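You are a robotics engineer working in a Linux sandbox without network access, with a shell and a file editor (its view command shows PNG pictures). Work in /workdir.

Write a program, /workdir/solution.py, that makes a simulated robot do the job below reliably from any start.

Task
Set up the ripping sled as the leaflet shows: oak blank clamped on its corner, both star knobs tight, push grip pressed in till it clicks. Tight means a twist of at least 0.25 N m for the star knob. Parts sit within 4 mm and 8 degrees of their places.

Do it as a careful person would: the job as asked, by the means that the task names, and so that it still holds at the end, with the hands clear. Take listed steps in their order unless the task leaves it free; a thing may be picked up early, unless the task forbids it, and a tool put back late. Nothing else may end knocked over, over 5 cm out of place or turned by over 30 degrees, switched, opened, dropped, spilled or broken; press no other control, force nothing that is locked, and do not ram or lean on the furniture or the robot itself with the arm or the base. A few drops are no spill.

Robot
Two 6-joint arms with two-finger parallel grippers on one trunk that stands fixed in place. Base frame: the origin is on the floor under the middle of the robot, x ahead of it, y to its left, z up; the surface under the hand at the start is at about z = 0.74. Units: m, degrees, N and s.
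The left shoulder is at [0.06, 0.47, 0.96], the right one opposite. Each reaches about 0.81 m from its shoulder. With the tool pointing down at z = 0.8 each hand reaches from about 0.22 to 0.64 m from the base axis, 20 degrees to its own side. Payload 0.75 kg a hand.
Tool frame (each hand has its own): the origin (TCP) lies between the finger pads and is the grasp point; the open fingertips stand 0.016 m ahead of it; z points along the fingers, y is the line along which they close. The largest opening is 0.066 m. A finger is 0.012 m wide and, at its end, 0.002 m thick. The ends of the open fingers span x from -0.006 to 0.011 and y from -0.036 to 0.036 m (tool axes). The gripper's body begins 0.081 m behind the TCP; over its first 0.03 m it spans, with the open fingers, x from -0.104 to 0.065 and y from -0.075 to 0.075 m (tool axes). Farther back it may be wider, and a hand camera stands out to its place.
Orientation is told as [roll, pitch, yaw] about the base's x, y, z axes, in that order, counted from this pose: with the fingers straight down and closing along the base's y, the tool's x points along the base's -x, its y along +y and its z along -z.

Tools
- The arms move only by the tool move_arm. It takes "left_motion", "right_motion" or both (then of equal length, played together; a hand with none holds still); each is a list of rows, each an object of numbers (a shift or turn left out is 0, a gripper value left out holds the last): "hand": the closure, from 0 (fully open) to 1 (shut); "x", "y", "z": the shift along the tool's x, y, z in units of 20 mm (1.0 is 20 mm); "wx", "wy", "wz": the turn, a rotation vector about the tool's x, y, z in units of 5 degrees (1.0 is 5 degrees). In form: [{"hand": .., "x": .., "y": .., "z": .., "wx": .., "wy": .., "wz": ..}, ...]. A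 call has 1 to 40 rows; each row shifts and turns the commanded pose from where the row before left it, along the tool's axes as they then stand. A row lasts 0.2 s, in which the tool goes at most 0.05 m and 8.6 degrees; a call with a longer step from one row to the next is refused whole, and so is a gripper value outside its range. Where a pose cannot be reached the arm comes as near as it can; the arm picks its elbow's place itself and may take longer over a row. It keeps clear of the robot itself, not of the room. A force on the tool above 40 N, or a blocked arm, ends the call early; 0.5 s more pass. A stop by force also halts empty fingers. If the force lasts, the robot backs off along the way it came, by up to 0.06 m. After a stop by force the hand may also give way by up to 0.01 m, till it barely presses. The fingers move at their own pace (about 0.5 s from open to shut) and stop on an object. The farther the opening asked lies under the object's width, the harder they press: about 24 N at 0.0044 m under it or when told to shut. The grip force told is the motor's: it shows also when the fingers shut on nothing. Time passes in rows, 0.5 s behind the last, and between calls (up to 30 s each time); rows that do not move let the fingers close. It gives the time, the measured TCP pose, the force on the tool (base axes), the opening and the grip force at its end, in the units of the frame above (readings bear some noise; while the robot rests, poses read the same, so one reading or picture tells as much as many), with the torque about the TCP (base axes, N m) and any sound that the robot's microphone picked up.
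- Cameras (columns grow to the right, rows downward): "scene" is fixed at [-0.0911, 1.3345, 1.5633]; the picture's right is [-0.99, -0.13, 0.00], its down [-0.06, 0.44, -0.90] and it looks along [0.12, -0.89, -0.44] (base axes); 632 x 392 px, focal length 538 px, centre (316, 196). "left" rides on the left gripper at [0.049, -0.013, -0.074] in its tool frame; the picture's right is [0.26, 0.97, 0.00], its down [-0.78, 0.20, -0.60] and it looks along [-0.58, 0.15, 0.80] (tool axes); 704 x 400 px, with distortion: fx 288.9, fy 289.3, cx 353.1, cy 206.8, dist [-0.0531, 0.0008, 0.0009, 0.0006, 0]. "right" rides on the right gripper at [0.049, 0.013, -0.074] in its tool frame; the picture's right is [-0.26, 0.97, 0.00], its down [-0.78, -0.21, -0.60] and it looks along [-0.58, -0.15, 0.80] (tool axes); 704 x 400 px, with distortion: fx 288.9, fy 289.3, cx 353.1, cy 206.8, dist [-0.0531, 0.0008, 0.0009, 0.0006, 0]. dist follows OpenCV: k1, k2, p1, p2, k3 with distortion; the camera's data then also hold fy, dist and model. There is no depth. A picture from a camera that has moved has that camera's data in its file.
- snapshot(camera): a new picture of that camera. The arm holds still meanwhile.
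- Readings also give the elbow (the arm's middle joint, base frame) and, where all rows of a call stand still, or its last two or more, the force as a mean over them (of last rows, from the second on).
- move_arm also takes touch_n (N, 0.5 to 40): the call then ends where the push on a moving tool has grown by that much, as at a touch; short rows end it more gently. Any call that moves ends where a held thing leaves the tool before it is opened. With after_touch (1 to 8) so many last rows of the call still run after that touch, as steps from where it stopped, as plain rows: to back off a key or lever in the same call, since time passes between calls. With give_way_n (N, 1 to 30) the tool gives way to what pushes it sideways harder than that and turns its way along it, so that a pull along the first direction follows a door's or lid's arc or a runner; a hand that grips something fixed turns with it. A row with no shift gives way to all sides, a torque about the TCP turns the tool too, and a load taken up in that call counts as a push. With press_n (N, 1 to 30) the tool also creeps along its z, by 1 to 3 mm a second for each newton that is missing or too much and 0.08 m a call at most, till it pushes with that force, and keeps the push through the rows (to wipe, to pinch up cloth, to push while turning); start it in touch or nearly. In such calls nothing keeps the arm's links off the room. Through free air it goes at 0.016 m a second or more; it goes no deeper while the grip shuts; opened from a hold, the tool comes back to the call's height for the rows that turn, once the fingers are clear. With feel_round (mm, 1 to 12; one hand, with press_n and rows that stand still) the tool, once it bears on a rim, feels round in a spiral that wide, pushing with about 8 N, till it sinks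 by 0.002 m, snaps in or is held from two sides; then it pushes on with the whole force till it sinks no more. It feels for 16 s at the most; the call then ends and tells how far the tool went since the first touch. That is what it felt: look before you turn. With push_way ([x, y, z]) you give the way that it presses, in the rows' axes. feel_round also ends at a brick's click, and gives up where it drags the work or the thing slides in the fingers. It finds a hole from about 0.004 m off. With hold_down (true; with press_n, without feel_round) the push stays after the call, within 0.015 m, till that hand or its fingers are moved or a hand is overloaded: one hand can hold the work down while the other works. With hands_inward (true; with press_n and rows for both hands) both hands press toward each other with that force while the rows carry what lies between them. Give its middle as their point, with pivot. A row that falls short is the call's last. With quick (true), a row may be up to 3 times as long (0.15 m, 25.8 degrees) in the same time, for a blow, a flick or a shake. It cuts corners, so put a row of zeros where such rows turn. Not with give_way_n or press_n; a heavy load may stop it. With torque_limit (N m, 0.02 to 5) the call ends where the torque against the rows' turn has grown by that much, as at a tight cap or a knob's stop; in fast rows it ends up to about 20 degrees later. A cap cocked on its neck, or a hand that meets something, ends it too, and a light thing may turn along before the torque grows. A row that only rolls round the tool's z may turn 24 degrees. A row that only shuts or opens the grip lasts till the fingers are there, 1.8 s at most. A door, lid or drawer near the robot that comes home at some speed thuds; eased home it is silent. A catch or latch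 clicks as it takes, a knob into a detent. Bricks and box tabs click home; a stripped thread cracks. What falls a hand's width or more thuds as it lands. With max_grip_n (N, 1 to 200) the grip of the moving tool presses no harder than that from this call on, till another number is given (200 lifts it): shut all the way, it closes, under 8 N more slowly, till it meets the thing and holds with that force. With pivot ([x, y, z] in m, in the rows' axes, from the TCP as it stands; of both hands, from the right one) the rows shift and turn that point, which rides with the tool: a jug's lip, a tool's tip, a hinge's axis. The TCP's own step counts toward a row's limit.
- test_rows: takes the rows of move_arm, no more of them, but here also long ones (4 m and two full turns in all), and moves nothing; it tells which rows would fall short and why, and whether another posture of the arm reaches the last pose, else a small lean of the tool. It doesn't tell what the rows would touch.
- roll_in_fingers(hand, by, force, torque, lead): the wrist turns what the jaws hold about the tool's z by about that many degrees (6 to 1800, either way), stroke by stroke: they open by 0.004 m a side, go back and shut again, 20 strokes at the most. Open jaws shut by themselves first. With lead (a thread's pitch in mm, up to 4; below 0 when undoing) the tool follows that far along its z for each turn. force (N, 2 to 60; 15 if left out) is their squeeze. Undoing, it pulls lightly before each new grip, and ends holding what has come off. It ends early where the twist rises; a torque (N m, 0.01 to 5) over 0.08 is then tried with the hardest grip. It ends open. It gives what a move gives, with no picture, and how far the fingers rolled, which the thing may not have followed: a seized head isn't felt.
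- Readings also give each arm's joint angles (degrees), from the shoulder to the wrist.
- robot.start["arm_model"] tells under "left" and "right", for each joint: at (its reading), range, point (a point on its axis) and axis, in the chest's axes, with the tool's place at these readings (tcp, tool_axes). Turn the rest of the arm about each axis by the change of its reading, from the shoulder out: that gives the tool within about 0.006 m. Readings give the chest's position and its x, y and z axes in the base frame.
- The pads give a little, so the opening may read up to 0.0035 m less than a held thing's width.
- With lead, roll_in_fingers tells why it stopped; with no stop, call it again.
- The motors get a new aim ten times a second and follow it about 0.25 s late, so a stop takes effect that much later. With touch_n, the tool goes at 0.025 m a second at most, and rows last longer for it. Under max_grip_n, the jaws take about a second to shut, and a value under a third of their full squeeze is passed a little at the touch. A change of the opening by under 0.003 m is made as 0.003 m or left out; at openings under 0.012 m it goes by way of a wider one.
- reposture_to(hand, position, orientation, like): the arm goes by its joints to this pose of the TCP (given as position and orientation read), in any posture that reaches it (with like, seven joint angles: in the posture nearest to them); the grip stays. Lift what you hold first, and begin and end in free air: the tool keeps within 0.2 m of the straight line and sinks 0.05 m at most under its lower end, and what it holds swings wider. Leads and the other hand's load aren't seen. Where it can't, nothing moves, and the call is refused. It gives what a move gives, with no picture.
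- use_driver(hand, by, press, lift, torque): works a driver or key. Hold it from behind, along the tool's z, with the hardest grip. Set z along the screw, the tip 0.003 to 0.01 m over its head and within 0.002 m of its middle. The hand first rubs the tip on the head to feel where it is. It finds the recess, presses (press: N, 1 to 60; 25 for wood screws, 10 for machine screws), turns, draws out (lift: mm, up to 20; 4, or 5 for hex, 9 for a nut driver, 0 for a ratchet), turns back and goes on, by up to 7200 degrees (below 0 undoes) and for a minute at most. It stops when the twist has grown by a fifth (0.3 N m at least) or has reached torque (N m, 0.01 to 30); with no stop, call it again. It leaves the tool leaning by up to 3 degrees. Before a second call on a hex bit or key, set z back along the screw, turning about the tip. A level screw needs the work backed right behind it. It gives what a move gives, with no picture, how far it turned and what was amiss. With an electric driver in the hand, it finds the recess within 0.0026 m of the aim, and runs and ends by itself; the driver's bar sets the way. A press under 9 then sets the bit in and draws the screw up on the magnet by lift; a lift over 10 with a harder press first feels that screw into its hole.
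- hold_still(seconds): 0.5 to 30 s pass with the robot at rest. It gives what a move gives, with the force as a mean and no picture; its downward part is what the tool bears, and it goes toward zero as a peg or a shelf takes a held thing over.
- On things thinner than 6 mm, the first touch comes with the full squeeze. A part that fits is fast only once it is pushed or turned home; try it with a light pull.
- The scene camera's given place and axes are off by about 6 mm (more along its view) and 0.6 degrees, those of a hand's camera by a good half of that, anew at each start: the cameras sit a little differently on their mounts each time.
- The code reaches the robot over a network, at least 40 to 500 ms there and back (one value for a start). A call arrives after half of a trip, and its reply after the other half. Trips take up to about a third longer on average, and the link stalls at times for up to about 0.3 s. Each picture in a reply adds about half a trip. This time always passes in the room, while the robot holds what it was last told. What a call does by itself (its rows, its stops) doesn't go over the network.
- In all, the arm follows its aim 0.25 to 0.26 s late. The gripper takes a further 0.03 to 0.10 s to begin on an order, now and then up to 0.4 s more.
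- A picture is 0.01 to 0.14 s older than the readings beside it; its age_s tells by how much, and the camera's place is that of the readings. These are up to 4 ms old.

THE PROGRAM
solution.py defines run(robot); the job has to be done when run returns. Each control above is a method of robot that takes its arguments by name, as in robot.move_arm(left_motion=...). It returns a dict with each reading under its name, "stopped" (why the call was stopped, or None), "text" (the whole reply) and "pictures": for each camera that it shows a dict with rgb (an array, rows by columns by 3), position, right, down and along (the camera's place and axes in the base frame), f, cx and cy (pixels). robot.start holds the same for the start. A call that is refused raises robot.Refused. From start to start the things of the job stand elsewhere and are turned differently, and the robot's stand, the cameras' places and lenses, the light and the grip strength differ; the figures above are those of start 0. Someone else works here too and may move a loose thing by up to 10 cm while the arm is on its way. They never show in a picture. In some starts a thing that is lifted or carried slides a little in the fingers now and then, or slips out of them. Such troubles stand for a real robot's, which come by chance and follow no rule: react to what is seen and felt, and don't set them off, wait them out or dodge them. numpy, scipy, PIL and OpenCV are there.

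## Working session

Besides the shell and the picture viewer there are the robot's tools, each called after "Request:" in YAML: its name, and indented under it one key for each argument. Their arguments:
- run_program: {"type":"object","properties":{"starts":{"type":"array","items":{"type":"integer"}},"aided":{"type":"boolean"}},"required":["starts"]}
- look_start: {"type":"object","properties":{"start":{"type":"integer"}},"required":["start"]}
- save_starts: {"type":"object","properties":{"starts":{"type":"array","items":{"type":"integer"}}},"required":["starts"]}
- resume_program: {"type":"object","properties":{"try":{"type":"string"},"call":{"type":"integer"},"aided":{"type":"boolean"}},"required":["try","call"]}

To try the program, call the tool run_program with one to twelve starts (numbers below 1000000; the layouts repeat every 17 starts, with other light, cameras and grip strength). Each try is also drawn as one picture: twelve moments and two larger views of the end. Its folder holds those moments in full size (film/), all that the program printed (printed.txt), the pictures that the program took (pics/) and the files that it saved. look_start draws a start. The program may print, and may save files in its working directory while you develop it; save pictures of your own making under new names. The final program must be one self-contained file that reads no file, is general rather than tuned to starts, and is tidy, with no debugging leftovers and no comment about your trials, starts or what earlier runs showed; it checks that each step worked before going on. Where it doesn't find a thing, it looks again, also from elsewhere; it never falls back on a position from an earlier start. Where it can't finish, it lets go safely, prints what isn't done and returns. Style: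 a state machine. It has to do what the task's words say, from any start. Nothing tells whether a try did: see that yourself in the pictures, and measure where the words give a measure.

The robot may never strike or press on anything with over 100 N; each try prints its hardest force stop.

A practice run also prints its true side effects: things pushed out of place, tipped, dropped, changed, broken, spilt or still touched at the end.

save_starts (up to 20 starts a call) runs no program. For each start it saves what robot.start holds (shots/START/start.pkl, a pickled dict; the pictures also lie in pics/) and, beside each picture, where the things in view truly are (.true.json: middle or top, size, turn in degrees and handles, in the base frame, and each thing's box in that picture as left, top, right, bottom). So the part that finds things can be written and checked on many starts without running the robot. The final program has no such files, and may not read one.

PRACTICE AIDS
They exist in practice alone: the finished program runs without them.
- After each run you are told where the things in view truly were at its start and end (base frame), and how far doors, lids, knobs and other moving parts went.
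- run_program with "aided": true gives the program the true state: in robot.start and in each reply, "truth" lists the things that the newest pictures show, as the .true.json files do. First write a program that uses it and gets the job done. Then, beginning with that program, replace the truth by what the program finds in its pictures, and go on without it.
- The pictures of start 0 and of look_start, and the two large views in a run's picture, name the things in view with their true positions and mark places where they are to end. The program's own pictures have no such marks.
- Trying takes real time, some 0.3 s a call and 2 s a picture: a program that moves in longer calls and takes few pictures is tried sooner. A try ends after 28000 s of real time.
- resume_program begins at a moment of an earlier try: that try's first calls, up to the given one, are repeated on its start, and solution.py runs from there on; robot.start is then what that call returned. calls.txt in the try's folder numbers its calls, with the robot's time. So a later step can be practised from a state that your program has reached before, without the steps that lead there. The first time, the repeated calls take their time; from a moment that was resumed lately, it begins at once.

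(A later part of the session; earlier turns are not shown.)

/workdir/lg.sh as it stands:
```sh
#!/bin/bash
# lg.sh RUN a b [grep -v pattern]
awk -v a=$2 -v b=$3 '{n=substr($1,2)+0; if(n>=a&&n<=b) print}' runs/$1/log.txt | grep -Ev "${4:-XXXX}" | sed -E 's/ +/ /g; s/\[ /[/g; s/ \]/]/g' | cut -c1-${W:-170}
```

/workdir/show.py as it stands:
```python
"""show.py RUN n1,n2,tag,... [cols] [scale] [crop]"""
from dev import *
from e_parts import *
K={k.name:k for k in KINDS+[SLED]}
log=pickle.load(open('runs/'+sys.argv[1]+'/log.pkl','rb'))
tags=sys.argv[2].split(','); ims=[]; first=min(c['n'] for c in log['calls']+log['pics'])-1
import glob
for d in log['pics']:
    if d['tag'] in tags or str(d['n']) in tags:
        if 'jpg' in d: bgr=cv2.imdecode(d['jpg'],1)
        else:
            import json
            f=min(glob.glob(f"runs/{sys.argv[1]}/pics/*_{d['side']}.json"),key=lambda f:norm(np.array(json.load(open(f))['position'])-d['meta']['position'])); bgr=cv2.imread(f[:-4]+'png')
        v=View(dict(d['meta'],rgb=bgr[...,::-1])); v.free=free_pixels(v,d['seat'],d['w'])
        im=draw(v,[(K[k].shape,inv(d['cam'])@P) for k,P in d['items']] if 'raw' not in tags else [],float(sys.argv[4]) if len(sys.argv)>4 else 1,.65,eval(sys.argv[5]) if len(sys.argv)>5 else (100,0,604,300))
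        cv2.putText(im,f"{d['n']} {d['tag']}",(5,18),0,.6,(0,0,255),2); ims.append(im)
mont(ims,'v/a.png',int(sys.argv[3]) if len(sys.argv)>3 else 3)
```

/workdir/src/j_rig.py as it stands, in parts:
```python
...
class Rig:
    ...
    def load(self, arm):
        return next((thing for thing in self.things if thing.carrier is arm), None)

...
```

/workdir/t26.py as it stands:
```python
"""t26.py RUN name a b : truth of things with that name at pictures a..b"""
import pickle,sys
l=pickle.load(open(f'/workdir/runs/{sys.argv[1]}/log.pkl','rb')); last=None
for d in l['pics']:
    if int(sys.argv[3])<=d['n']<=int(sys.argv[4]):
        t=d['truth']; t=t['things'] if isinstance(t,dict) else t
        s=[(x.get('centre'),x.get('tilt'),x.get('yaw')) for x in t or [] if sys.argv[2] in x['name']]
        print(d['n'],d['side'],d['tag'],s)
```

```bash
cd /workdir && cat src/f_arm.py
```

```text
from e_parts import *


# ---------------------------------------------------------------- the arms

UPPER_ARM = (0.05955, 0.3)
FOREARM = 0.3
HAND = 0.2
CRANK = math.atan2(*UPPER_ARM)
DOWN = np.diag([-1.0, 1.0, -1.0])
JOINTS = [0, 1, 3, 4, 5, 6]
# How far an arm may truly be from its readings: its stand's shift and tilt, its joints' zeros, its camera's seat.
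ARM_ERRORS = np.r_[mm(6, 6, 3), np.array([0.4, 0.4, 1.5, 1, 1, 4, 2, 4]) * DEG, mm(0.6, 0.6, 0.6), [0.15 * DEG] * 3]
# The joints' stiffness in N m per radian, and the lag at which each one breaks away from its friction.
STIFFNESS = np.array([67, 230, 223, 37, 63, 7.5])
FRICTION = np.array([0.25, 0.9, 0.4, 0.25, 0.2, 0.35]) * DEG
LOG = dict(calls=[], pics=[], count=0, text=[])  #dev
U6 = np.array([MM, MM, MM, DEG, DEG, DEG])  #dev
np.set_printoptions(precision=1, suppress=True, linewidth=200)  #dev
def say(*words):  #dev
    LOG["text"].append(f"[{LOG['count']}] " + " ".join(f"{w:.2f}" if isinstance(w, float) else str(w) for w in words))  #dev
def shown(tag, *items):  #dev
    LOG["pics"][-1]["tag"] = tag; LOG["pics"][-1]["items"] += [(k.name, p) for k, p in items]  #dev
def note_call(arm, tag, options):  #dev
    LOG["calls"].append(dict(n=LOG["count"], tag=tag, side=arm.side, aim=arm.aim, q=arm.q, sag=arm.sag(arm.q), pose=arm.pose(), reply={k: v for k, v in arm.link.reply.items() if k not in ("pictures", "text", "truth")}, options=options))  #dev


class Trouble(Exception):
    """A step that didn't work out."""


def spin(axis, angles):
    """Turns about the y (1) or z (2) axis, one matrix for each angle."""
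    R = np.zeros(np.shape(angles) + (3, 3))
    a, b = (2, 0) if axis == 1 else (0, 1)
    R[..., axis, axis] = 1
    R[..., a, a] = R[..., b, b] = np.cos(angles)
    R[..., b, a] = np.sin(angles)
    R[..., a, b] = -np.sin(angles)
    return R


class Link:
    """The line to the robot. Each reply tells both arms where they are."""

    def __init__(self, robot):
        self.robot, self.reply, self.clicked = robot, robot.start, False
        self.arms = [Arm(self, side) for side in ("left", "right")]

    def call(self, name, **arguments):
        try:
            self.reply = getattr(self.robot, name)(**arguments)
        except self.robot.Refused as refusal:
            raise Trouble(f"{name} was refused: {refusal}") from refusal
        LOG["count"] += 1; LOG["clock"] = self.reply.get("clock", LOG.get("clock", 0))  #dev
        self.clicked |= any(sound in str(self.reply.get("heard")) for sound in ("snap", "click"))
        if self.reply.get("heard"): say("   HEARD", self.reply["heard"])  #dev
        for arm in self.arms:
            arm.note(self.reply)
        return self.reply


class Arm:
    """One arm: where it reads, where it was told to be, and how far its readings are from the truth."""

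    def __init__(self, link, side):
        self.link, self.side, self.readings = link, side, {}
        start, model = link.reply, link.reply["arm_model"][side]
        self.sign = math.copysign(1, model["axis"][0][2])
        self.shoulder = np.array(start["chest position"]) + model["point"][1]
        self.limits = np.radians(np.array(model["range"])[JOINTS])
        self.errors = np.zeros(len(ARM_ERRORS))
        self.note(start)
        picture = start["pictures"][side]
        axes = Rotation.from_matrix(np.array([picture["right"], picture["down"], picture["along"]]).T).as_matrix()
        self.seat = inv(self.chain(self.q)) @ frame(axes, picture["position"])
        self.aim, self.hand = self.q.copy(), 0.0

    def note(self, reply):
        self.readings.update({key.split("_", 1)[1]: value for key, value in reply.items() if key.startswith(self.side + "_")})
        turn = Rotation.from_euler("xyz", self.readings["orientation"], degrees=True).as_matrix() @ DOWN
        self.q = self.solve(frame(turn, self.readings["position"]))[0]
        self.width = float(self.readings["width"])
        if reply.get("stopped"):
            self.aim = self.q.copy()

    def chain(self, q):
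        """The tool's pose at these joint angles, as the robot reckons it."""
        q = np.asarray(q)
        upper = spin(2, self.sign * q[..., 0]) @ spin(1, q[..., 1])
        fore = upper @ spin(1, q[..., 2])
        tool = fore @ spin(2, self.sign * q[..., 3]) @ spin(1, q[..., 4]) @ spin(2, self.sign * q[..., 5])
        T = np.zeros(q.shape[:-1] + (4, 4))
        T[..., :3, :3], T[..., 3, 3] = tool, 1
        T[..., :3, 3] = self.shoulder + upper @ [UPPER_ARM[0], 0, UPPER_ARM[1]] + FOREARM * fore[..., 2] + HAND * tool[..., 2]
        return T

    def solve(self, T):
        """The joint angles for a pose as the robot reckons it, and the reach to spare in metres."""
        wrist = T[..., :3, 3] - HAND * T[..., :3, 2] - self.shoulder
        out, far, upper = np.hypot(wrist[..., 0], wrist[..., 1]), np.linalg.norm(wrist, axis=-1), math.hypot(*UPPER_ARM)
        bend = np.arccos(np.clip((far ** 2 - upper ** 2 - FOREARM ** 2) / (2 * upper * FOREARM), -1, 1))
        lift = np.arctan2(out, wrist[..., 2]) - np.arctan2(FOREARM * np.sin(bend), upper + FOREARM * np.cos(bend)) - CRANK
        swing = np.arctan2(wrist[..., 1], wrist[..., 0])
        M = np.swapaxes(spin(2, swing) @ spin(1, lift + bend + CRANK), -1, -2) @ T[..., :3, :3]
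        q = [self.sign * swing, lift, bend + CRANK, self.sign * np.arctan2(M[..., 1, 2], M[..., 0, 2]),
             np.arccos(np.clip(M[..., 2, 2], -1, 1)), self.sign * np.arctan2(M[..., 2, 1], -M[..., 2, 0])]
        return np.stack(q, -1), upper + FOREARM - far

    def stand(self, errors):
        return shift(*self.shoulder) @ nudge(np.r_[errors[:5], 0]) @ shift(*-self.shoulder)

    def pose(self, q=None, errors=None):
        """The tool's true pose."""
        errors = self.errors if errors is None else errors
        return self.stand(errors) @ self.chain((self.q if q is None else q) + errors[5:11])

    def camera(self, q=None, errors=None):
        errors = self.errors if errors is None else errors
        return self.pose(q, errors) @ self.seat @ nudge(errors[11:])

    def joints(self, T):
        """The readings at which the tool truly has this pose, and the reach to spare."""
        q, spare = self.solve(inv(self.stand(self.errors)) @ T)
        return q - self.errors[5:11], spare

    def room(self, q):
        """How far these joint angles keep from their limits and from the wrist's dead point."""
        left = np.minimum(q - self.limits[:, 0], self.limits[:, 1] - q + np.radians([0, 1.3, 0, 0, 0, 0]))
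        return np.minimum((left * [1, 7, 1, 1, 1, 1]).min(-1), q[..., 4])

    def sag(self, q):
        """How far the soft joints hang beyond their aim under the arm's weight."""
        hand = math.sin(q[1] + q[2] + q[4])
        return np.array([0, 1.1 + 0.5 * hand, 0.4, 0, 0.5 * hand - 0.1, 0]) * DEG

    def sync(self):
        """Sets the commanded pose anew, so that the arm stays where it is and pushes on nothing."""
        aim = self.q - self.sag(self.q)
        T = self.chain(aim)
        angles = Rotation.from_matrix(T[:3, :3] @ DOWN).as_euler("xyz", degrees=True)
        try:
            if not self.link.call("reposture_to", hand=self.side, position=T[:3, 3].tolist(), orientation=angles.tolist(),
                                  like=np.insert(np.degrees(aim), 2, 0).tolist())["stopped"]:
                self.aim = aim
        except Trouble:
            say("   SYNC REFUSED")  #dev
            self.play(self.route([aim], 0.01))
        note_call(self, "sync", {})  #dev

    def play(self, aims, hand=None, **options):
        """Sends one row for each set of joint angles. Only a call with options may be stopped; it tells if it was."""
        self.hand = self.hand if hand is None else float(np.clip(hand, 0, 1))
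        for first in range(0, len(aims), 40):
            chunk = list(aims[first:first + 40])
            poses = self.chain(np.array([self.aim] + chunk))
            steps = [gap(a, b) / [0.02, 0.02, 0.02, 5 * DEG, 5 * DEG, 5 * DEG] for a, b in zip(poses, poses[1:])]
            rows = [dict(zip(("x", "y", "z", "wx", "wy", "wz"), step.tolist()), hand=self.hand) for step in steps]
            stopped = self.link.call("move_arm", **{self.side + "_motion": rows}, **options)["stopped"]
            if not stopped:
                self.aim = np.array(chunk[-1])
            note_call(self, __import__("sys")._getframe(1).f_code.co_name, options)  #dev
            if stopped and not options:
                raise Trouble(stopped)
            if stopped:
                return True
            if not options and np.abs(self.slack()).max() > 7 * DEG or "leant on" in self.link.reply["text"]:
                raise Trouble(f"the {self.side} arm is kept from its way")
        return False

    def route(self, corners, pace):
        """Joint angles through the corners from the present aim, at so many metres a row at most, eased at both ends."""
        corners = np.array([self.aim] + list(corners))
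        fine = np.vstack([corners[:1]] + [np.linspace(a, b, 25)[1:] for a, b in zip(corners, corners[1:])])
        poses = self.chain(fine)
        moved = np.linalg.norm(np.diff(poses[:, :3, 3], axis=0), axis=1)
        turned = np.linalg.norm(np.diff(poses[:, :3, :3], axis=0), axis=(1, 2)) / math.sqrt(2)
        turned = np.maximum(turned, 0.7 * np.abs(np.diff(fine, axis=0)).max(1))
        rows = np.r_[0, np.cumsum(np.maximum(moved / pace, turned / min(7.5 * DEG, pace / 0.08)) + 1e-9)]
        count = math.ceil(rows[-1] + 0.5) + 1
        speeds = np.minimum(np.minimum(np.arange(count) + 0.5, count - np.arange(count) - 0.5) / 1.5, 1)
        while rows[-1] > speeds.sum():
            speeds = np.insert(speeds, len(speeds) // 2, 1)
        at = np.cumsum(speeds) / speeds.sum() * rows[-1]
        return list(np.stack([np.interp(at, rows, joint) for joint in fine.T], 1))

    def slack(self):
        """How far each joint's aim is ahead of it, apart from its sag."""
        return self.aim - self.q + self.sag(self.q)

    def take_up(self, slack, step):
        """The slack at which the joints follow this step at once."""
        way = np.sign(step)
        return slack + way * np.maximum(0.8 * FRICTION - way * slack, 0) * np.minimum(np.abs(step) / (0.2 * DEG), 1)

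    def load(self, force, point, q):
        """The lag that lets each joint bear its share of a push straight down at a point of the tool."""
        return self.jacobian(point, q)[:, 2] * -force / STIFFNESS

    def move(self, *corners, pace=0.035):
        """Goes through these joint readings, allowing for sag and friction."""
        aims = [q - self.sag(q) + self.take_up(0, q - last) for last, q in zip((self.q,) + corners, corners)]
        self.play(self.route(aims, pace))

    def follow(self, poses, pace, force=0, **options):
        """Goes through poses that lie close together, each joint taking up its friction as it sets off."""
        q, aims, most = self.q, [], FRICTION + 0.4 * DEG
        slack = np.clip(self.slack() - self.load(force, PAD, q), -most, most)
        for goal in self.joints(np.array(poses))[0]:
            if np.abs(goal - q).max() > 0.6:
                raise Trouble("the wrist would swing round")
            slack = self.take_up(slack, goal - q)
            aims += [end - self.sag(end) + slack + self.load(force, PAD, end) for end in (q, goal)]
            q = goal
        return self.play(self.route(aims, pace), **options)

    def glide(self, goal, pace=0.012, **options):
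        """Goes to a pose in a straight line."""
        start = self.pose()
        way = gap(start, goal)
        count = int(max(norm(way[:3]) / 0.015, norm(way[3:]) / 0.1)) + 1
        return self.follow([start @ nudge(way * (k + 1) / count) for k in range(count)], pace, **options)

    def step(self, change):
        """Moves the joints by a little; those that aren't to move keep their slack."""
        slack = self.take_up(np.clip(self.slack(), -2.5 * FRICTION, 2.5 * FRICTION), change)
        self.play(self.route([self.q - self.sag(self.q) + slack + change], 0.02))

    def settle(self, goal, point, across, height, tries=7, short=0.0):
        """Edges a point of the tool toward where it is at the goal, to within so much.

        With short, it stays so far above the goal, on the line along which the shoulder alone would lower it.
        """
        down = self.jacobian(point, self.q)[1] if short else UP

        def miss(q):
            pose = self.pose(q)
            left = apply(goal, point) - apply(pose, point)
            return np.r_[left[:2] - down[:2] / down[2] * left[2], left[2] + short, rotvec(goal[:3, :3] @ pose[:3, :3].T)]

        weights = 1 / np.r_[mm(0.3, 0.3, 0.3 * height / across), np.radians([0.8, 0.8, 0.5])]
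        for _ in range(tries):
            left = miss(self.q)
            if norm(left[:2]) < across and abs(left[2]) < height and norm(left[3:]) < 1.5 * DEG:
                break
            rate = np.array([left - miss(self.q + 1e-4 * joint) for joint in np.eye(6)]).T / 1e-4
            freedom = np.radians([0.25, 0.1 if abs(left[2]) < 5 * MM else 1, 0.4, 1.5, 1.5, 2])
            self.step(np.linalg.lstsq(np.vstack([rate * weights[:, None], np.diag(1 / freedom)]),
                                      np.r_[left * weights, np.zeros(6)], rcond=None)[0].clip(-2 * DEG, 2 * DEG))
        say("   settled", miss(self.q) / U6, _)  #dev

    def drop(self, metres):
        """Lowers the hand by the shoulder alone."""
        self.step(np.eye(6)[1] * metres / -self.jacobian(PAD, self.q)[1, 2])

    def is_held(self, point):
        """Whether something keeps a point of the tool from swinging aside."""
        middle, places = self.q - self.sag(self.q), []
        for swing in np.radians([1.4, -1.4, 0]):
            self.play(self.route([middle + np.eye(6)[0] * swing], 0.008))
            places.append(apply(self.pose(), point))
        say("   tug", (places[0] - places[2]) / MM, (places[1] - places[2]) / MM)  #dev
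        return norm(places[0] - places[1]) < 2.5 * MM

    def jacobian(self, point, q):
        """For each joint, how a point of the tool shifts as it moves."""
        moved = self.pose(q + 1e-5 * np.eye(7, 6)) @ np.r_[point, 1]
        return (moved[:6, :3] - moved[6, :3]) / 1e-5

    def bear(self, force, point):
        """Leans straight down with a point of the tool."""
        friction = 0.8 * FRICTION * np.tanh(self.jacobian(point, self.q)[:, 2] / -0.05)
        aim = self.q - self.sag(self.q) + self.load(force, point, self.q) + friction
        self.play(self.route([aim], 0.008) + [aim])

    def feel(self, force, radius):
        """Presses straight down and feels round for a hole, within so many millimetres."""
        self.play([self.aim] * 3, press_n=force, push_way=(-self.pose()[2, :3]).tolist(), feel_round=radius)
        say("   felt:", str(self.link.reply["stopped"])[:110])  #dev
        self.sync()

    def grip(self, width):
        self.play([self.aim] * 3, hand=1 - width / OPEN)


class Sight:
    """A picture together with the readings at which it was taken."""

    def __init__(self, arm, picture):
        self.arm, self.q, self.width = arm, arm.q.copy(), arm.width
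        self.view = View(picture)

    def mask(self):
        self.view.free, self.view.fields = free_pixels(self.view, self.arm.seat, self.width), {}
        return self

    def unmask(self):
        self.view.free, self.view.fields = np.ones_like(self.view.free), {}
        return self

    @property
    def camera(self):
        return self.arm.camera(self.q)


class Gauge:
    """A Kalman filter over both arms' errors and the sled's pose, fed with sightings of the sled."""

    SCATTER = spread(0.25, 0.25, 0.25, 0.06, 0.06, 0.06)

    def __init__(self, arms, sled):
        self.arms, self.origin = list(arms), sled
        self.first = np.diag(np.r_[ARM_ERRORS, ARM_ERRORS, mm(50, 50, 10), 0.1 * DEG, 0.1 * DEG, 15 * DEG] ** 2)
        self.cov = self.first.copy()
        self.set(np.zeros(len(self.cov)))

    def set(self, state):
        self.state = state
        self.sled = self.origin @ nudge(state[-6:])
        for arm in self.arms:
            arm.errors = state[self.part(arm)]

    def pose(self):
        return self.sled

    def part(self, arm):
        first = self.arms.index(arm) * len(ARM_ERRORS)
        return slice(first, first + len(ARM_ERRORS))

    def predict(self, arm, q):
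        """The sled's pose in the camera's frame, and how it changes with the state."""
        def seen(state):
            return inv(arm.camera(q, state[self.part(arm)])) @ self.origin @ nudge(state[-6:])

        pose, size = seen(self.state), len(self.state)
        rate = np.zeros((6, size))
        for k in [*range(size)[self.part(arm)], *range(size - 6, size)]:
            rate[:, k] = gap(pose, seen(self.state + 1e-5 * np.eye(size)[k])) / 1e-5
        return pose, rate

    def doubt(self, sight):
        rate = self.predict(sight.arm, sight.q)[1]
        return rate @ self.cov @ rate.T + self.SCATTER

    def learn(self, sightings, afresh=False):
        """Takes in (arm, readings, sled's pose in the camera's frame, information on it) for some pictures."""
        before = np.zeros(len(self.state)) if afresh else self.state
        for _ in range(4 if afresh else 1):
            info = np.linalg.inv(self.first if afresh else self.cov)
            pull = info @ (before - self.state)
            for arm, q, seen, told in sightings:
                pose, rate = self.predict(arm, q)
                weight = told @ np.linalg.inv(np.eye(6) + self.SCATTER @ told)
                info, pull = info + rate.T @ weight @ rate, pull + rate.T @ weight @ gap(pose, seen)
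            self.set(self.state + np.linalg.solve(info, pull))
        self.cov = np.linalg.inv(info)

    def anchor(self):
        """From now on all places are told in the frame in which the sled is where it now seems to be."""
        self.cov = self.cov - self.cov[:, -6:] @ np.linalg.solve(self.cov[-6:, -6:] + 1e-10 * np.eye(6), self.cov[-6:])

    def move(self, pose):
        """The sled has been moved to this pose on the table."""
        self.set(np.r_[self.state[:-6], self.state[-6:] + gap(self.sled, pose) * [1, 1, 0, 0, 0, 1]])
        self.loosen(5 * MM, 2 * DEG)

    def loosen(self, metres, angle):
        """Allows for the sled having been moved on the table."""
        self.cov[-6:, -6:] += np.diag([metres ** 2, metres ** 2, 0, 0, 0, angle ** 2])
```

```bash
cd /workdir && cat > t38.py <<'E'
from dev import *
from a_geom import *
log=pickle.load(open('runs/'+sys.argv[1]+'/log.pkl','rb'))
a,b=int(sys.argv[2]),int(sys.argv[3])
for c in log['calls']:
    if a<=c['n']<=b:
        r=c['reply']; s=c['side']
        print(c['n'],c['tag'],s,np.round(c['pose'][:3,3]*1000,1),'z',np.round(c['pose'][:3,2],2),'y',np.round(c['pose'][:3,1],2),'slack',np.round(np.degrees(c['aim']-c['q']+c['sag']),1),'F',r.get(s+'_wrist_force'),'w',r.get(s+'_width'),str(r.get('stopped'))[:40])
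E
./py t38.py 025_start19 720 740; ./py show.py 025_start19 716,722,725,735,raw 2 1 "(0,0,704,400)"
```

```text
720 sync right [ 457.1 -130.9  844.8] z [-0.01 -0.01 -1.  ] y [ 0.5   0.87 -0.01] slack [ 0.  -0.1 -0.1 -0.1 -0.2 -0.1] F [-1.2, -0.4, 0.0] w 0.066 None
721 chaos_play right [ 459.8 -130.7  845. ] z [ 0. -0. -1.] y [ 0.5   0.87 -0.  ] slack [-0.3 -0.  -0.5 -0.   0.   0. ] F [-1.5, 0.2, 0.0] w 0.066 None
723 chaos_play right [ 454.8 -126.7  793.2] z [-0.19  0.1  -0.98] y [ 0.5   0.87 -0.01] slack [-0.2  0.7 -0.9  0.   0.  -0.2] F [-4.2, -3.0, 1.8] w 0.032 None
724 chaos_play right [ 458.7 -124.7  793.8] z [-0.18  0.1  -0.98] y [ 0.5   0.87 -0.  ] slack [-0.2  0.3 -0.4 -0.2 -0.1  0.2] F [-1.9, -1.6, 0.2] w 0.032 None
726 chaos_play right [ 457.1 -125.9  777.3] z [-0.18  0.1  -0.98] y [0.5  0.87 0.  ] slack [-0.1  0.8 -0.2  0.1  0.3 -0.1] F [0.8, 0.3, 3.6] w 0.0319 None
727 chaos_play right [ 457.  -126.1  777.3] z [-0.18  0.11 -0.98] y [0.5  0.87 0.  ] slack [ 0.   1.1  0.2 -0.3  0.1  0.1] F [-1.1, 0.0, 6.8] w 0.0317 None
728 chaos_play right [ 457.1 -126.   777.6] z [-0.18  0.1  -0.98] y [0.5  0.87 0.  ] slack [-0.   1.1  0.4 -0.2 -0.1 -0.1] F [-2.2, -0.1, 7.7] w 0.0233 None
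729 chaos_play right [ 449.6 -131.2  801.3] z [-0.21  0.07 -0.97] y [ 0.49  0.87 -0.04] slack [-0.2 -2.6 -1.2  0.1  0.3  0.7] F [0.6, 0.8, -11.2] w 0.0232 None
730 chaos_play right [ 443.4 -191.3  823.2] z [-0.28 -0.12 -0.95] y [-0.23  0.97 -0.05] slack [ 0.   0.9  0.4  0.  -0.3  0. ] F [-1.7, -2.4, -6.9] w 0.0229 stopped in row 9 (right hand): the arm w
731 sync left [ 321.6  450.8 1059.7] z [ 0.02 -0.   -1.  ] y [-0.3   0.95 -0.01] slack [ 0.   0.1  0.1  0.1 -0.1  0. ] F [2.2, 0.2, 0.5] w 0.066 None
732 sync right [ 443.9 -190.7  822.7] z [-0.28 -0.12 -0.95] y [-0.22  0.97 -0.05] slack [ 0.  -0.   0.  -0.1  0.1 -0.1] F [-0.1, 0.5, -5.2] w 0.0229 None
733 chaos_play right [ 438.1 -194.9  832.4] z [-0.31 -0.14 -0.94] y [-0.23  0.97 -0.07] slack [ 0.  -2.9 -1.  -0.   0.3  0.4] F [0.1, 0.6, -12.9] w 0.0229 None
734 chaos_play right [ 287.7 -103.1  825.1] z [-0.13  0.17 -0.98] y [0.71 0.71 0.03] slack [ 0.8  2.3  0.5  0.1 -0.4  0.6] F [1.3, -6.3, 18.8] w 0.0229 None
736 chaos_play right [ 302.  -107.1  823.3] z [-0.11  0.19 -0.98] y [0.72 0.69 0.06] slack [ 0.   1.1  0.4  0.  -0.1  0. ] F [1.3, -0.3, 4.7] w 0.0232 stopped in row 7 (right hand): the force
737 sync left [ 320.2  450.5 1060.3] z [ 0.03 -0.01 -1.  ] y [-0.3   0.96 -0.01] slack [ 0.   0.  -0.  -0.  -0.1  0. ] F [0.8, -1.1, 0.0] w 0.066 None
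738 sync right [ 301.5 -106.9  823.5] z [-0.11  0.19 -0.98] y [0.72 0.69 0.06] slack [-0.  0. -0.  0. -0. -0.] F [0.3, 1.0, 1.5] w 0.0232 None
739 chaos_play right [ 300.9 -108.4  853.7] z [-0.11  0.18 -0.98] y [0.72 0.7  0.05] slack [-0.  -0.7 -0.3 -0.  -0.3  0.4] F [-0.5, 0.8, -2.5] w 0.0232 None
740 chaos_play right [ 285.6 -103.8  824.2] z [-0.13  0.16 -0.98] y [0.72 0.7  0.02] slack [ 0.9  2.2  0.7  0.1 -0.8  0.3] F [-1.2, -5.4, 20.1] w 0.0233 None
```

View /workdir/v/a.png

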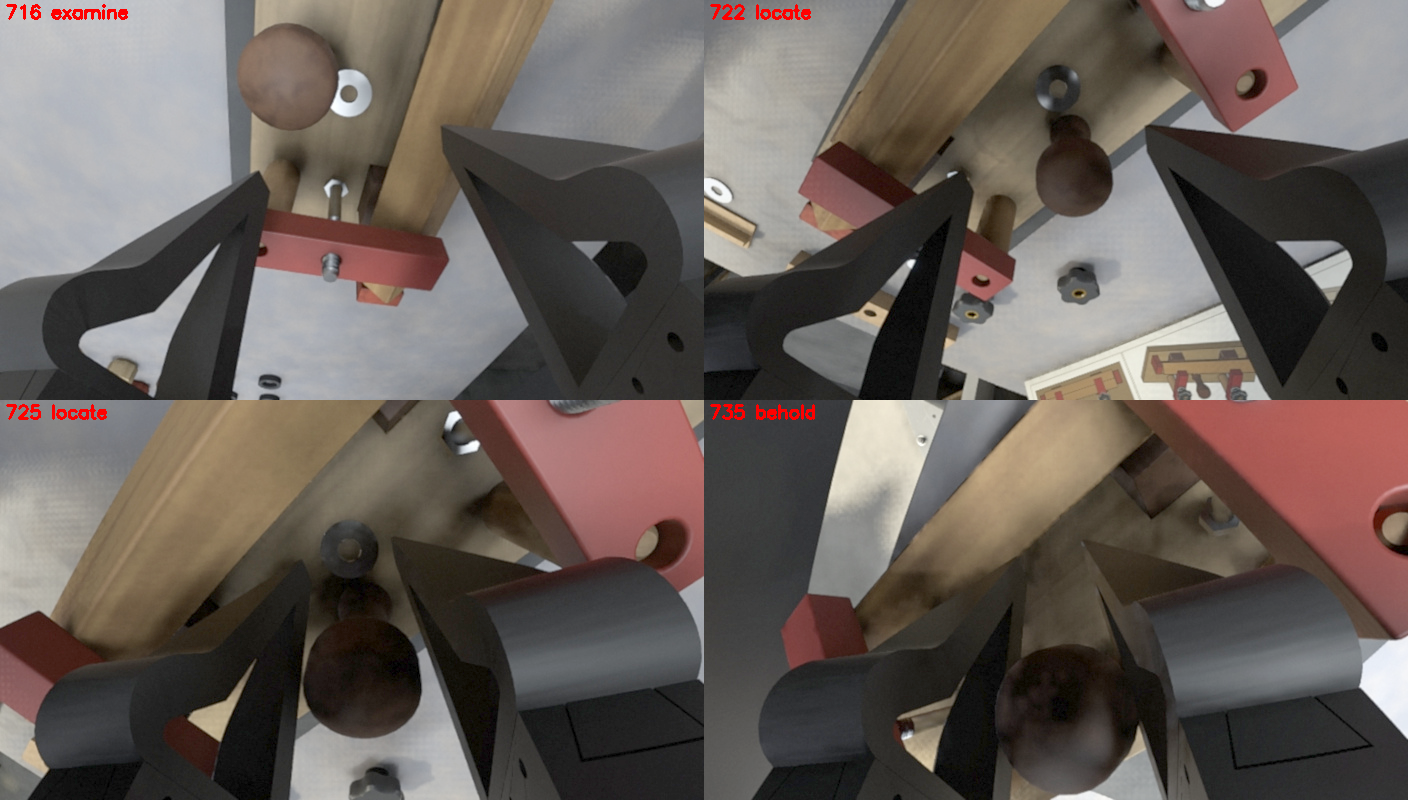

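```bash
cd /workdir && W=200 ./lg.sh 025_start24 345 415 "lower|orbit"; echo; W=200 ./lg.sh 025_start25 1130 1205 "lower|orbit"; echo;  W=200 ./lg.sh 025_start25 160 260 "lower|orbit|askew|settled|behold|sled"
```

```text
[346] settled [0.2 0.9 1.2 0.3 -0. 0.2] 6
[347] grip 20.50 of 22.00 tool moved [-0.7 0.7 -0.4 -0.3 -0.5 0.]
[348] CARRY t 569
[351] CHAOS hover heel post [600.7 -100.9 854.5]
[351] TROUBLE test drop
[351] RECOVER t 574
[353] WRITE_OFF t 576
[353] CHOOSE t 576
[353] SEEK t 576
[360] suspect 0.5533072 [595.2 -28.2 750.1] lying 1
[360] suspect 0.34070763 [474.9 24.1 788.2] lying 1
[367] recheck heel post 0.66 628
[367] examined 0.59338075 0.58 [594.7 -28.9 751.1] lying 1 up [-1. -0. 0.1]
[367] CHOOSE t 608
[367] PLAN heel post [626.6 -25.5 775.5] right tilt 42 > 42 pad [0. -0. 40.] cost 4.39 to [538. -95.3 746.8]
[367] FETCH t 608
[370] askew 0.65 0.75 [0.5 -1. -1.2 2.1 0.4 0.]
[370] locate heel post 0.75 0.68 217 [0.5 -1. -1.2 2.1 0.4 0.]
[370] CHOOSE t 632
[370] PLAN heel post [628.3 -23.6 775.] right tilt 46 > 48 pad [0. 0. 40.] cost 5.02 to [538. -95.3 746.8]
[370] FETCH t 632
[373] locate heel post 0.68 0.56 219 [0.2 -0.1 0.1 0.3 0.1 -0.]
[376] locate heel post 0.70 0.61 433 [0. 0.9 0.2 1. -0. 0.]
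[377] settled [0.7 -0.1 -0.5 -0.1 -0.1 0.2] 0
[378] grip 20.50 of 22.00 tool moved [0.9 0.3 -0. -0.2 0.2 0.2]
[379] CARRY t 646
[382] behold heel post 0.78 137 [0.1 0.1 -0. 0. -0.8 -0.] [0.78, 0.78, 0.58, 0.76]
[382] sled 0.80 118 [-0.3 -0.5 0.1 -0. -0. 0.2]
[382] INSERT t 657
[384] behold heel post 0.75 137 [-0.1 0. 0. -0. -0. -0.] [0.75, 0.75, 0.74, 0.74]
[384] sled 0.80 108 [-0.5 -0.2 0.2 -0.1 0.1 0.1]
[386] settled [0. 0.1 0.7 -0.2 0.1 -0.2] 2
[387] entered [-0.2 -0.6 -1.3]
[391] behold heel post 0.75 136 [-0.1 0. -0.1 -0. -0.2 -0.1] [0.75, 0.75, 0.55, 0.74]
[391] sled 0.77 128 [-0.2 0.1 -0.1 -0. 0.1 0.1]
[391] IN [0.1 -0.5 0.1] [0.3 0.2 0.1]
[394] CHECK t 671
[397] sled 0.81 355 [0.4 0.1 -0.1 -0. -0.1 -0.2]
[397] SEATED? heel post 0.58 218 [-0.1 0. -0.2 -0.1 -0.1 -0.] free 0.64 [-0.6 -0.8 -2.1 -1.2 0.5 0.1]
[397] TICK t 674
[397] DONE heel post
[397] CHOOSE t 674
[397] TROUBLE the heel post isn't where it was
[397] RECOVER t 674
[399] WRITE_OFF t 688
[399] CHOOSE t 688
[399] SEEK t 688
[406] suspect 0.49756742 [602.5 -18.8 748.9] lying 1
[413] examined 0.5542919 0.55 [603. -18.3 748.3] lying 1 up [-1. -0. -0.]
[413] CHOOSE t 717
[413] TROUBLE the heel post isn't where it was
[413] RECOVER t 717
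[415] WRITE_OFF t 735
[415] CHOOSE t 735
[415] SEEK t 735

[1133] settled [0.6 0.7 -0.6 0.8 0.6 -0.2] 6
[1134] grip 36.70 of 38.50 tool moved [0.5 0.8 -0. 0.3 0.9 0.3]
[1135] CARRY t 2293
[1137] HEARD thud
[1138] CHAOS hover star knob [490. -9.2 932.8]
[1138] TROUBLE test drop
[1138] RECOVER t 2300
[1140] WRITE_OFF t 2302
[1140] CHOOSE t 2302
[1140] SEEK t 2302
[1148] suspect 0.4552822 [425.5 77.2 762.8] lying 2
[1148] suspect 0.38255298 [434.5 62.4 800.9] lying 2
[1148] suspect 0.34330797 [426.4 -90.5 766.1] lying 2
[1156] examined 0.32 0.42 [431.9 65.6 772.7] lying 2 up [0.7 -0.7 -0.3]
[1163] examined 0.4162862 0.55 [433.9 67. 776.3] lying 2 up [1. 0.1 -0.2]
[1171] examined 0.30149296 0.45 [429.8 -16.3 767.6] lying 2 up [0.9 0.5 0.1]
[1179] suspect 0.609544 [745.4 9.6 749.7] lying 0
[1179] suspect 0.5458013 [603.2 426. 752.4] lying 1
[1179] suspect 0.5436494 [322.6 -353.3 760.9] lying 2
[1179] suspect 0.42 [537.4 429.9 750.3] lying 1
[1179] suspect 0.41080716 [693.7 425.8 758.2] lying 2
[1179] suspect 0.4666754 [733.7 433. 757.3] lying 2
[1179] suspect 0.36 [343.9 -455.5 753.9] lying 2
[1186] examined 0.58827597 0.60 [744.3 8.3 750.1] lying 0 up [-0. 0. 1.]
[1186] CHOOSE t 2523
[1186] TROUBLE the star knob isn't where it was
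[1186] RECOVER t 2523
[1189] WRITE_OFF t 2534
[1189] CHOOSE t 2534
[1189] SEEK t 2534
[1196] suspect 0.53323436 [745. 8.3 749.6] lying 0
[1196] suspect 0.36635742 [856.7 -64.6 752.9] lying 3
[1203] examined 0.6327044 0.63 [744.1 8.6 750.5] lying 0 up [0. 0. 1.]
[1203] CHOOSE t 2574
[1203] TROUBLE the star knob isn't where it was
[1203] RECOVER t 2574

[161] locate end stop 0.71 0.64 183 [-0.6 0.3 0. 0. -0.1 0.5]
[164] locate end stop 0.70 0.67 366 [0. 0.1 0.2 0. -0. -0.5]
[167] grip 14.90 of 16.00 tool moved [-0.1 2.1 0.5 -0.1 -0.4 -0.2]
[168] CARRY t 366
[171] CHAOS hover end stop [420.5 275.3 835.1]
[171] TROUBLE test drop
[171] RECOVER t 372
[173] WRITE_OFF t 374
[173] CHOOSE t 374
[173] SEEK t 374
[180] suspect 0.7775637 [421.2 275.9 763.6] lying 0
[187] examined 0.80073977 0.81 [420.9 276.2 764.] lying 0 up [-0. 0. 1.]
[187] CHOOSE t 406
[187] PLAN end stop [420.9 276.2 764.] left tilt 0 > 0 pad [0. 0. 26.] cost 0.00 to [463.8 158.3 745.6]
[187] FETCH t 406
[190] locate end stop 0.77 0.69 183 [-0.2 0.3 -0.1 0.2 -0. 0.6]
[193] locate end stop 0.77 0.74 366 [-0. 0.1 -0.4 0.3 -0.1 -0.6]
[198] grip 14.90 of 16.00 tool moved [0.3 0.1 -0. 0.3 0.3 -0.3]
[199] CARRY t 428
[201] HEARD thud
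[202] CHAOS hover end stop [469.6 157. 873.]
[202] TROUBLE test drop
[202] RECOVER t 438
[204] WRITE_OFF t 440
[204] CHECK t 440
[207] SEATED? end stop 0.61 113 [0.6 0.9 -0. -0.4 -0.1 0.2] free 0.82 [-0.2 -0.5 -0.5 -2.1 3.8 0.1]
[207] TICK t 443
[207] DONE end stop
[207] CHOOSE t 443
[207] PLAN end stop [572.9 368.1 765.] left tilt 6 ~ 6 pad [0. 0. 26.] cost 2.61 to [375. -25. 738.7]
[207] FETCH t 443
[210] locate end stop 0.84 0.74 141 [-0. -0.2 -0.3 -0. 0. -0.4]
[213] locate end stop 0.82 0.75 282 [0.2 -0. -0.9 -0.1 0.1 0.4]
[219] grip 28.80 of 30.00 tool moved [-0.1 -0.7 0.4 0.4 0.3 -0.1]
[220] CARRY t 466
[222] SET_DOWN t 471
[227] set down [-0.6 -1.4 -0.9 0. 0.1 0.3]
[230] CHOOSE t 486
[230] PLAN end stop [376.4 -25.6 764.5] right tilt 0 > 0 pad [0. 0. 26.] cost 0.00 to [464.8 -100.3 745.7]
[230] FETCH t 486
[234] locate end stop 0.66 0.54 183 [-0.3 0.8 -1.8 0.2 -0.9 1.8]
[237] locate end stop 0.64 0.60 366 [-1.3 0.7 -2.1 0.8 1.2 -0.3]
[242] grip 14.90 of 16.00 tool moved [1.8 1.5 0.7 -0.6 0.9 0.]
[243] CARRY t 514
[245] INSERT t 518
[252] entered [-0.8 -1.1 -2.2]
[256] IN [0. -0.6 1.3] [-0.2 -1.2 -1.4]
[259] CHECK t 540
```

View /workdir/runs/025_start24/film.png

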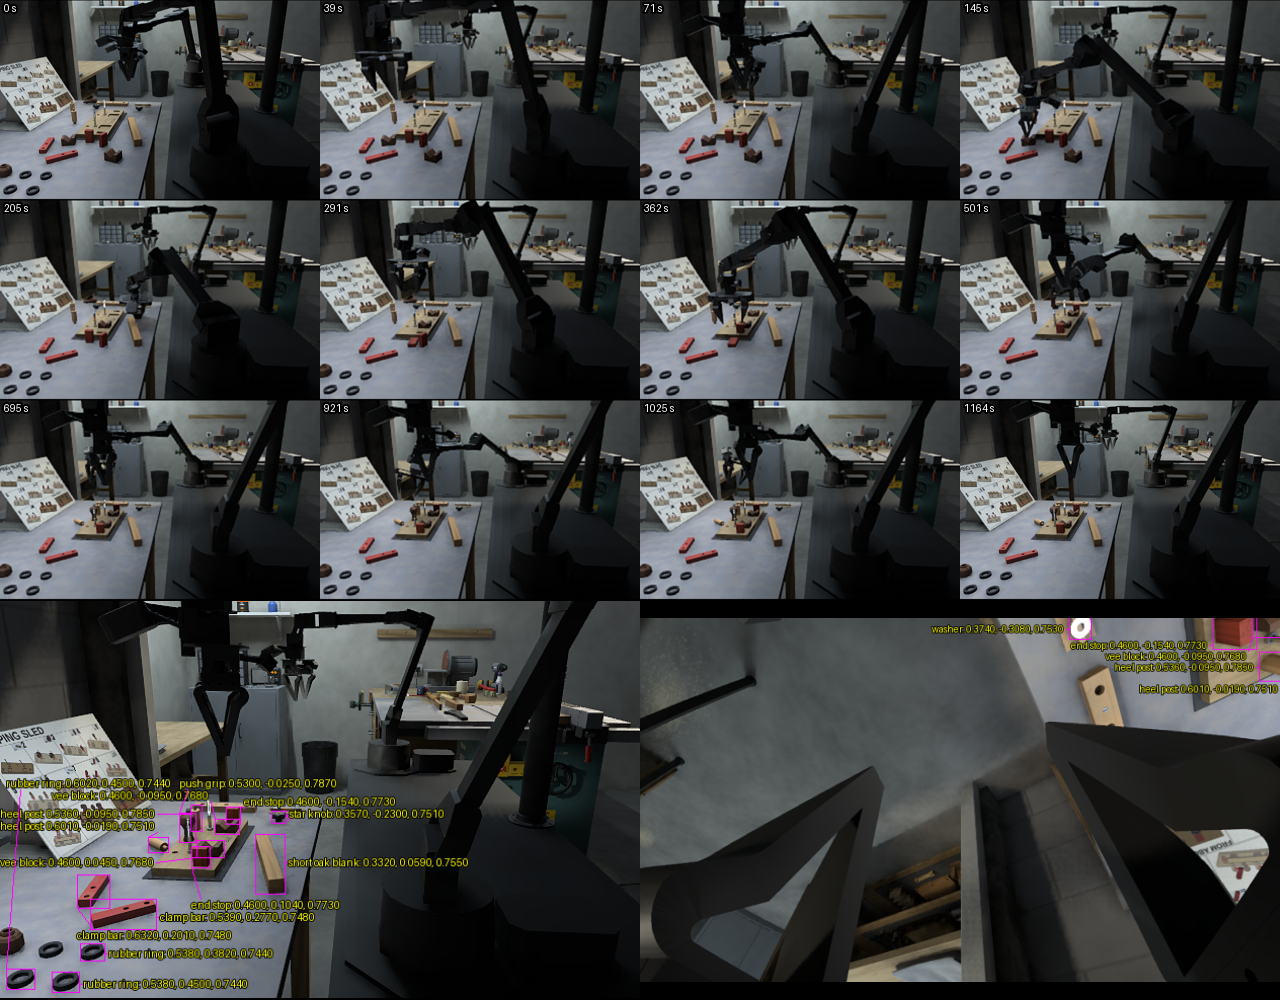

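```bash
cd /workdir && ./py show.py 025_start25 207,259,raw 2 1 "(0,0,704,400)"; cp v/a.png v/b.png; ./py show.py 025_start25 207,259 2 1 "(0,0,704,400)"; ./py - <<'E'
import cv2,numpy as np
a=cv2.imread('v/a.png');b=cv2.imread('v/b.png');cv2.imwrite('v/a.png',np.vstack([b,a]))
E
for n in 207 259 300 420 500 620 700 731 800; do ./py t26.py 025_start25 "end stop" $n $((n+3)) | head -2; done; W=150 ./lg.sh 025_start28 480 1300 "lower|orbit|askew|settled|behold|sled|locate|grip [0-9]|FETCH|CARRY|RECOVER|CHOOSE|WRITE_OFF|SET_DOWN|suspect|set down" | head -120
```

```text
207 left seated [([0.458, 0.246, 0.748], 90, 30.0), ([0.57, 0.364, 0.766], 0, 124.0)]
210 left locate [([0.458, 0.246, 0.748], 90, 30.0), ([0.57, 0.364, 0.766], 0, 124.0)]
262 right seated [([0.458, 0.246, 0.748], 90, 30.0), ([0.46, -0.104, 0.773], 0, 89.0)]
301 right locate [([0.458, 0.246, 0.748], 90, 30.0), ([0.46, -0.104, 0.773], 0, 89.0)]
421 right  [([0.458, 0.246, 0.748], 90, 30.0), ([0.46, -0.104, 0.773], 0, 90.0)]
423 right  [([0.458, 0.246, 0.748], 90, 30.0), ([0.46, -0.104, 0.773], 0, 90.0)]
501 left locate [([0.458, 0.246, 0.748], 90, 30.0), ([0.46, -0.104, 0.773], 0, 90.0)]
[486] CHAOS hover clamp bar [490.6 -200.9 897.6]
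[486] TROUBLE test drop
[488] CHECK t 826
[491] SEATED? clamp bar 0.24 171 [0. -0.6 -0. 0. 0. -2.4] free 0.29 [-4. -1.5 -2. 1.2 3.3 0.]
[495] SEATED? clamp bar 0.21 662 [-0.4 -0.7 -0.1 0. 0.1 -0.9] free 0.23 [-2.9 -1.5 -4.4 -2. 7.7 -0.4]
[495] TROUBLE the clamp bar isn't where it was
[497] SEEK t 838
[511] examined 0.5684251 0.60 [480.9 -191.1 791.1] lying 2 up [0.4 -0.8 0.4]
[511] PLAN clamp bar [480.9 -191.1 791.1] right tilt 56 ~ 36 pad [17. 0. 8.5] cost 13.19 to [350. -154. 737.9]
[524] CHAOS hover clamp bar [490.2 -181.3 896.6]
[524] TROUBLE test drop
[526] SEEK t 923
[540] examined 0.7991266 0.83 [485.4 -72.1 793.6] lying 2 up [0.5 0.7 -0.5]
[540] PLAN clamp bar [650.8 126.1 745.4] left tilt 30 ~ 30 pad [-0. -0. 12.] cost 11.68 to [350. -21. 737.9]
[561] PLAN clamp bar [352.8 -27.7 745.9] right tilt 0 > 0 pad [0. 0. 8.5] cost 0.64 to [495.5 -200.3 808.9]
[573] INSERT t 1034
[579] entered [-0. 0.5 -2.6]
[585] roamed 0.57 -> 0.57 100 [0. -0.3 -0.3 -0.1 -0. 0.]
[585] IN [-0.4 -0.8 -0.8] [-0.2 -0.2 -0.2]
[588] CHECK t 1055
[591] SEATED? clamp bar 0.80 173 [-0.8 -0.6 -0.2 0.1 0.2 -0.3] free 0.79 [-1.1 -0.2 0.4 1.5 1. -0.3]
[591] TICK t 1058
[591] DONE clamp bar
[591] TROUBLE the clamp bar isn't where it was
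[593] SEEK t 1062
[607] examined 0.00 0.00 [-4. 0. 8.] lying 0 up [0. 0. 1.]
[614] examined 0.61995274 0.63 [485.5 -73.4 795.9] lying 2 up [0.5 0.7 -0.5]
[614] TROUBLE the clamp bar isn't where it was
[616] SEEK t 1148
[630] examined 0.00 0.00 [-4. 0. 8.] lying 0 up [0. 0. 1.]
[637] examined 0.6932871 0.70 [485.8 -72.9 794.8] lying 2 up [0.5 0.7 -0.5]
[637] TROUBLE the clamp bar isn't where it was
[639] SEEK t 1236
[653] examined 0.00 0.00 [-4. 0. 8.] lying 0 up [0. 0. 1.]
[660] examined 0.69475543 0.72 [485.5 -73.2 795.5] lying 2 up [-0.5 -0.7 -0.5]
[660] PLAN clamp bar [485.5 -73.2 795.5] left tilt 35 ~ 54 pad [-20. 0. 8.] cost 106.92 to [292. -4. 749.8]
[683] PLAN clamp bar [299.2 -2. 749.8] right tilt 42 ~ 48 pad [-20. 0. 7.9] cost 78.38 to [307.9 -0. 792.1]
[702] PLAN star knob [303.8 -277.8 750.2] right tilt 0 ~ 0 pad [0. 0. 18.] cost 2.37 to [325. -275. 737.9]
[721] PLAN star knob [324.1 -275. 749.4] right tilt 0 ~ 0 pad [0. 0. 18.] cost 2.37 to [325. -275. 737.9]
[740] PLAN star knob [325.3 -274.6 749.4] right tilt 24 ~ 24 pad [0. 0. 18.] cost 3.49 to [325. -275. 737.9]
[759] PLAN star knob [326.2 -274.6 749.4] right tilt 24 ~ 24 pad [-0. -0. 18.] cost 3.88 to [325. -275. 737.9]
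[778] PLAN star knob [327.7 -273.4 749.4] right tilt 0 ~ 0 pad [0. 0. 18.] cost 4.37 to [325. -275. 737.9]
[797] PLAN star knob [325.2 -275.4 749.4] right tilt 24 ~ 24 pad [0. 0. 18.] cost 5.49 to [325. -275. 737.9]
[816] PLAN star knob [327.3 -273.8 749.4] right tilt 42 ~ 42 pad [0. 0. 18.] cost 5.81 to [325. -275. 737.9]
[836] PLAN star knob [328.7 -273.3 749.4] right tilt 24 ~ 24 pad [-0. -0. 18.] cost 5.88 to [325. -275. 737.9]
[859] PLAN star knob [328.2 -273.3 749.4] right tilt 0 ~ 0 pad [0. 0. 18.] cost 6.37 to [325. -275. 737.9]
[878] PLAN star knob [326.1 -275.1 749.4] right tilt 42 ~ 42 pad [0. 0. 18.] cost 6.76 to [325. -275. 737.9]
[902] PLAN star knob [326.6 -273.2 749.4] right tilt 24 ~ 24 pad [0. 0. 18.] cost 7.49 to [325. -275. 737.9]
[923] PLAN star knob [326.7 -273.5 749.4] right tilt 42 ~ 42 pad [0. 0. 18.] cost 7.81 to [325. -275. 737.9]
[943] PLAN star knob [327.6 -272.6 749.4] right tilt 42 ~ 42 pad [0. -0. 18.] cost 5.81 to [325. -275. 737.9]
[962] PLAN star knob [325.4 -275.3 749.4] right tilt 24 ~ 24 pad [-0. -0. 18.] cost 7.88 to [325. -275. 737.9]
[981] PLAN star knob [327.4 -273.7 749.4] right tilt 48 ~ 48 pad [0. 0. 18.] cost 8.27 to [350. -175. 737.9]
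[993] CHAOS hover star knob [330.8 -266.1 799.]
[993] TROUBLE test drop
[995] SEEK t 1992
[1009] examined 0.643578 0.71 [330.3 -266. 748.9] lying 0 up [0. 0. 1.]
[1009] PLAN star knob [330.3 -266. 748.9] right tilt 5 ~ 6 pad [-0. 0. 18.] cost 2.42 to [325. -275. 737.9]
[1022] CHAOS hover star knob [329.7 -265.9 799.8]
[1022] TROUBLE test drop
[1024] SEEK t 2060
[1038] examined 0.74251926 0.79 [330.8 -265. 749.1] lying 0 up [0. 0. 1.]
[1038] PLAN star knob [330.8 -265. 749.1] right tilt 5 ~ 6 pad [-0. 0. 18.] cost 2.43 to [325. -275. 737.9]
[1061] PLAN star knob [326.2 -275.1 749.4] right tilt 0 ~ 0 pad [0. 0. 18.] cost 8.37 to [325. -275. 737.9]
[1075] TROUBLE stopped in row 6 (right hand): the held thing left the tool; the commanded pose is now the measured one
[1077] SEEK t 2182
[1091] examined 0.7079368 0.76 [326.7 -274.7 749.7] lying 0 up [0. 0. 1.]
[1091] PLAN star knob [326.7 -274.7 749.7] right tilt 1 ~ 0 pad [0. 0. 18.] cost 2.37 to [325. -275. 737.9]
[1110] PLAN star knob [325.8 -275. 749.4] right tilt 42 ~ 42 pad [0. 0. 18.] cost 8.76 to [325. -275. 737.9]
[1130] PLAN star knob [326.8 -273.9 749.4] right tilt 24 ~ 24 pad [0. 0. 18.] cost 9.49 to [325. -275. 737.9]
[1150] PLAN star knob [325.1 -274.4 749.4] right tilt 42 ~ 42 pad [0. 0. 18.] cost 9.81 to [325. -275. 737.9]
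[1173] PLAN star knob [329.8 -272.6 749.4] right tilt 42 ~ 42 pad [0. 0. 18.] cost 7.81 to [325. -275. 737.9]
[1191] PLAN star knob [325.3 -276.4 749.4] right tilt 36 ~ 36 pad [0. 0. 18.] cost 4.90 to [325. -275. 737.9]
[1201] TROUBLE stopped in row 4 (right hand): the held thing left the tool; the commanded pose is now the measured one
[1203] SEEK t 2482
[1217] examined 0.618752 0.69 [325.4 -277.1 749.6] lying 0 up [0. -0. 1.]
[1217] PLAN star knob [325.4 -277.1 749.6] right tilt 5 ~ 6 pad [-0. 0. 18.] cost 2.43 to [325. -275. 737.9]
[1237] PLAN star knob [325.4 -275.1 749.4] right tilt 24 ~ 24 pad [-0. -0. 18.] cost 9.88 to [325. -275. 737.9]
[1257] PLAN star knob [327.2 -273.1 749.4] right tilt 48 ~ 48 pad [0. 0. 18.] cost 10.27 to [350. -175. 737.9]
[1275] PLAN star knob [350.8 -174.8 749.4] right tilt 0 ~ 0 pad [0. 0. 18.] cost 2.37 to [325. -275. 737.9]
[1295] PLAN star knob [326.2 -275.1 749.4] right tilt 0 ~ 0 pad [0. 0. 18.] cost 10.37 to [325. -275. 737.9]
```

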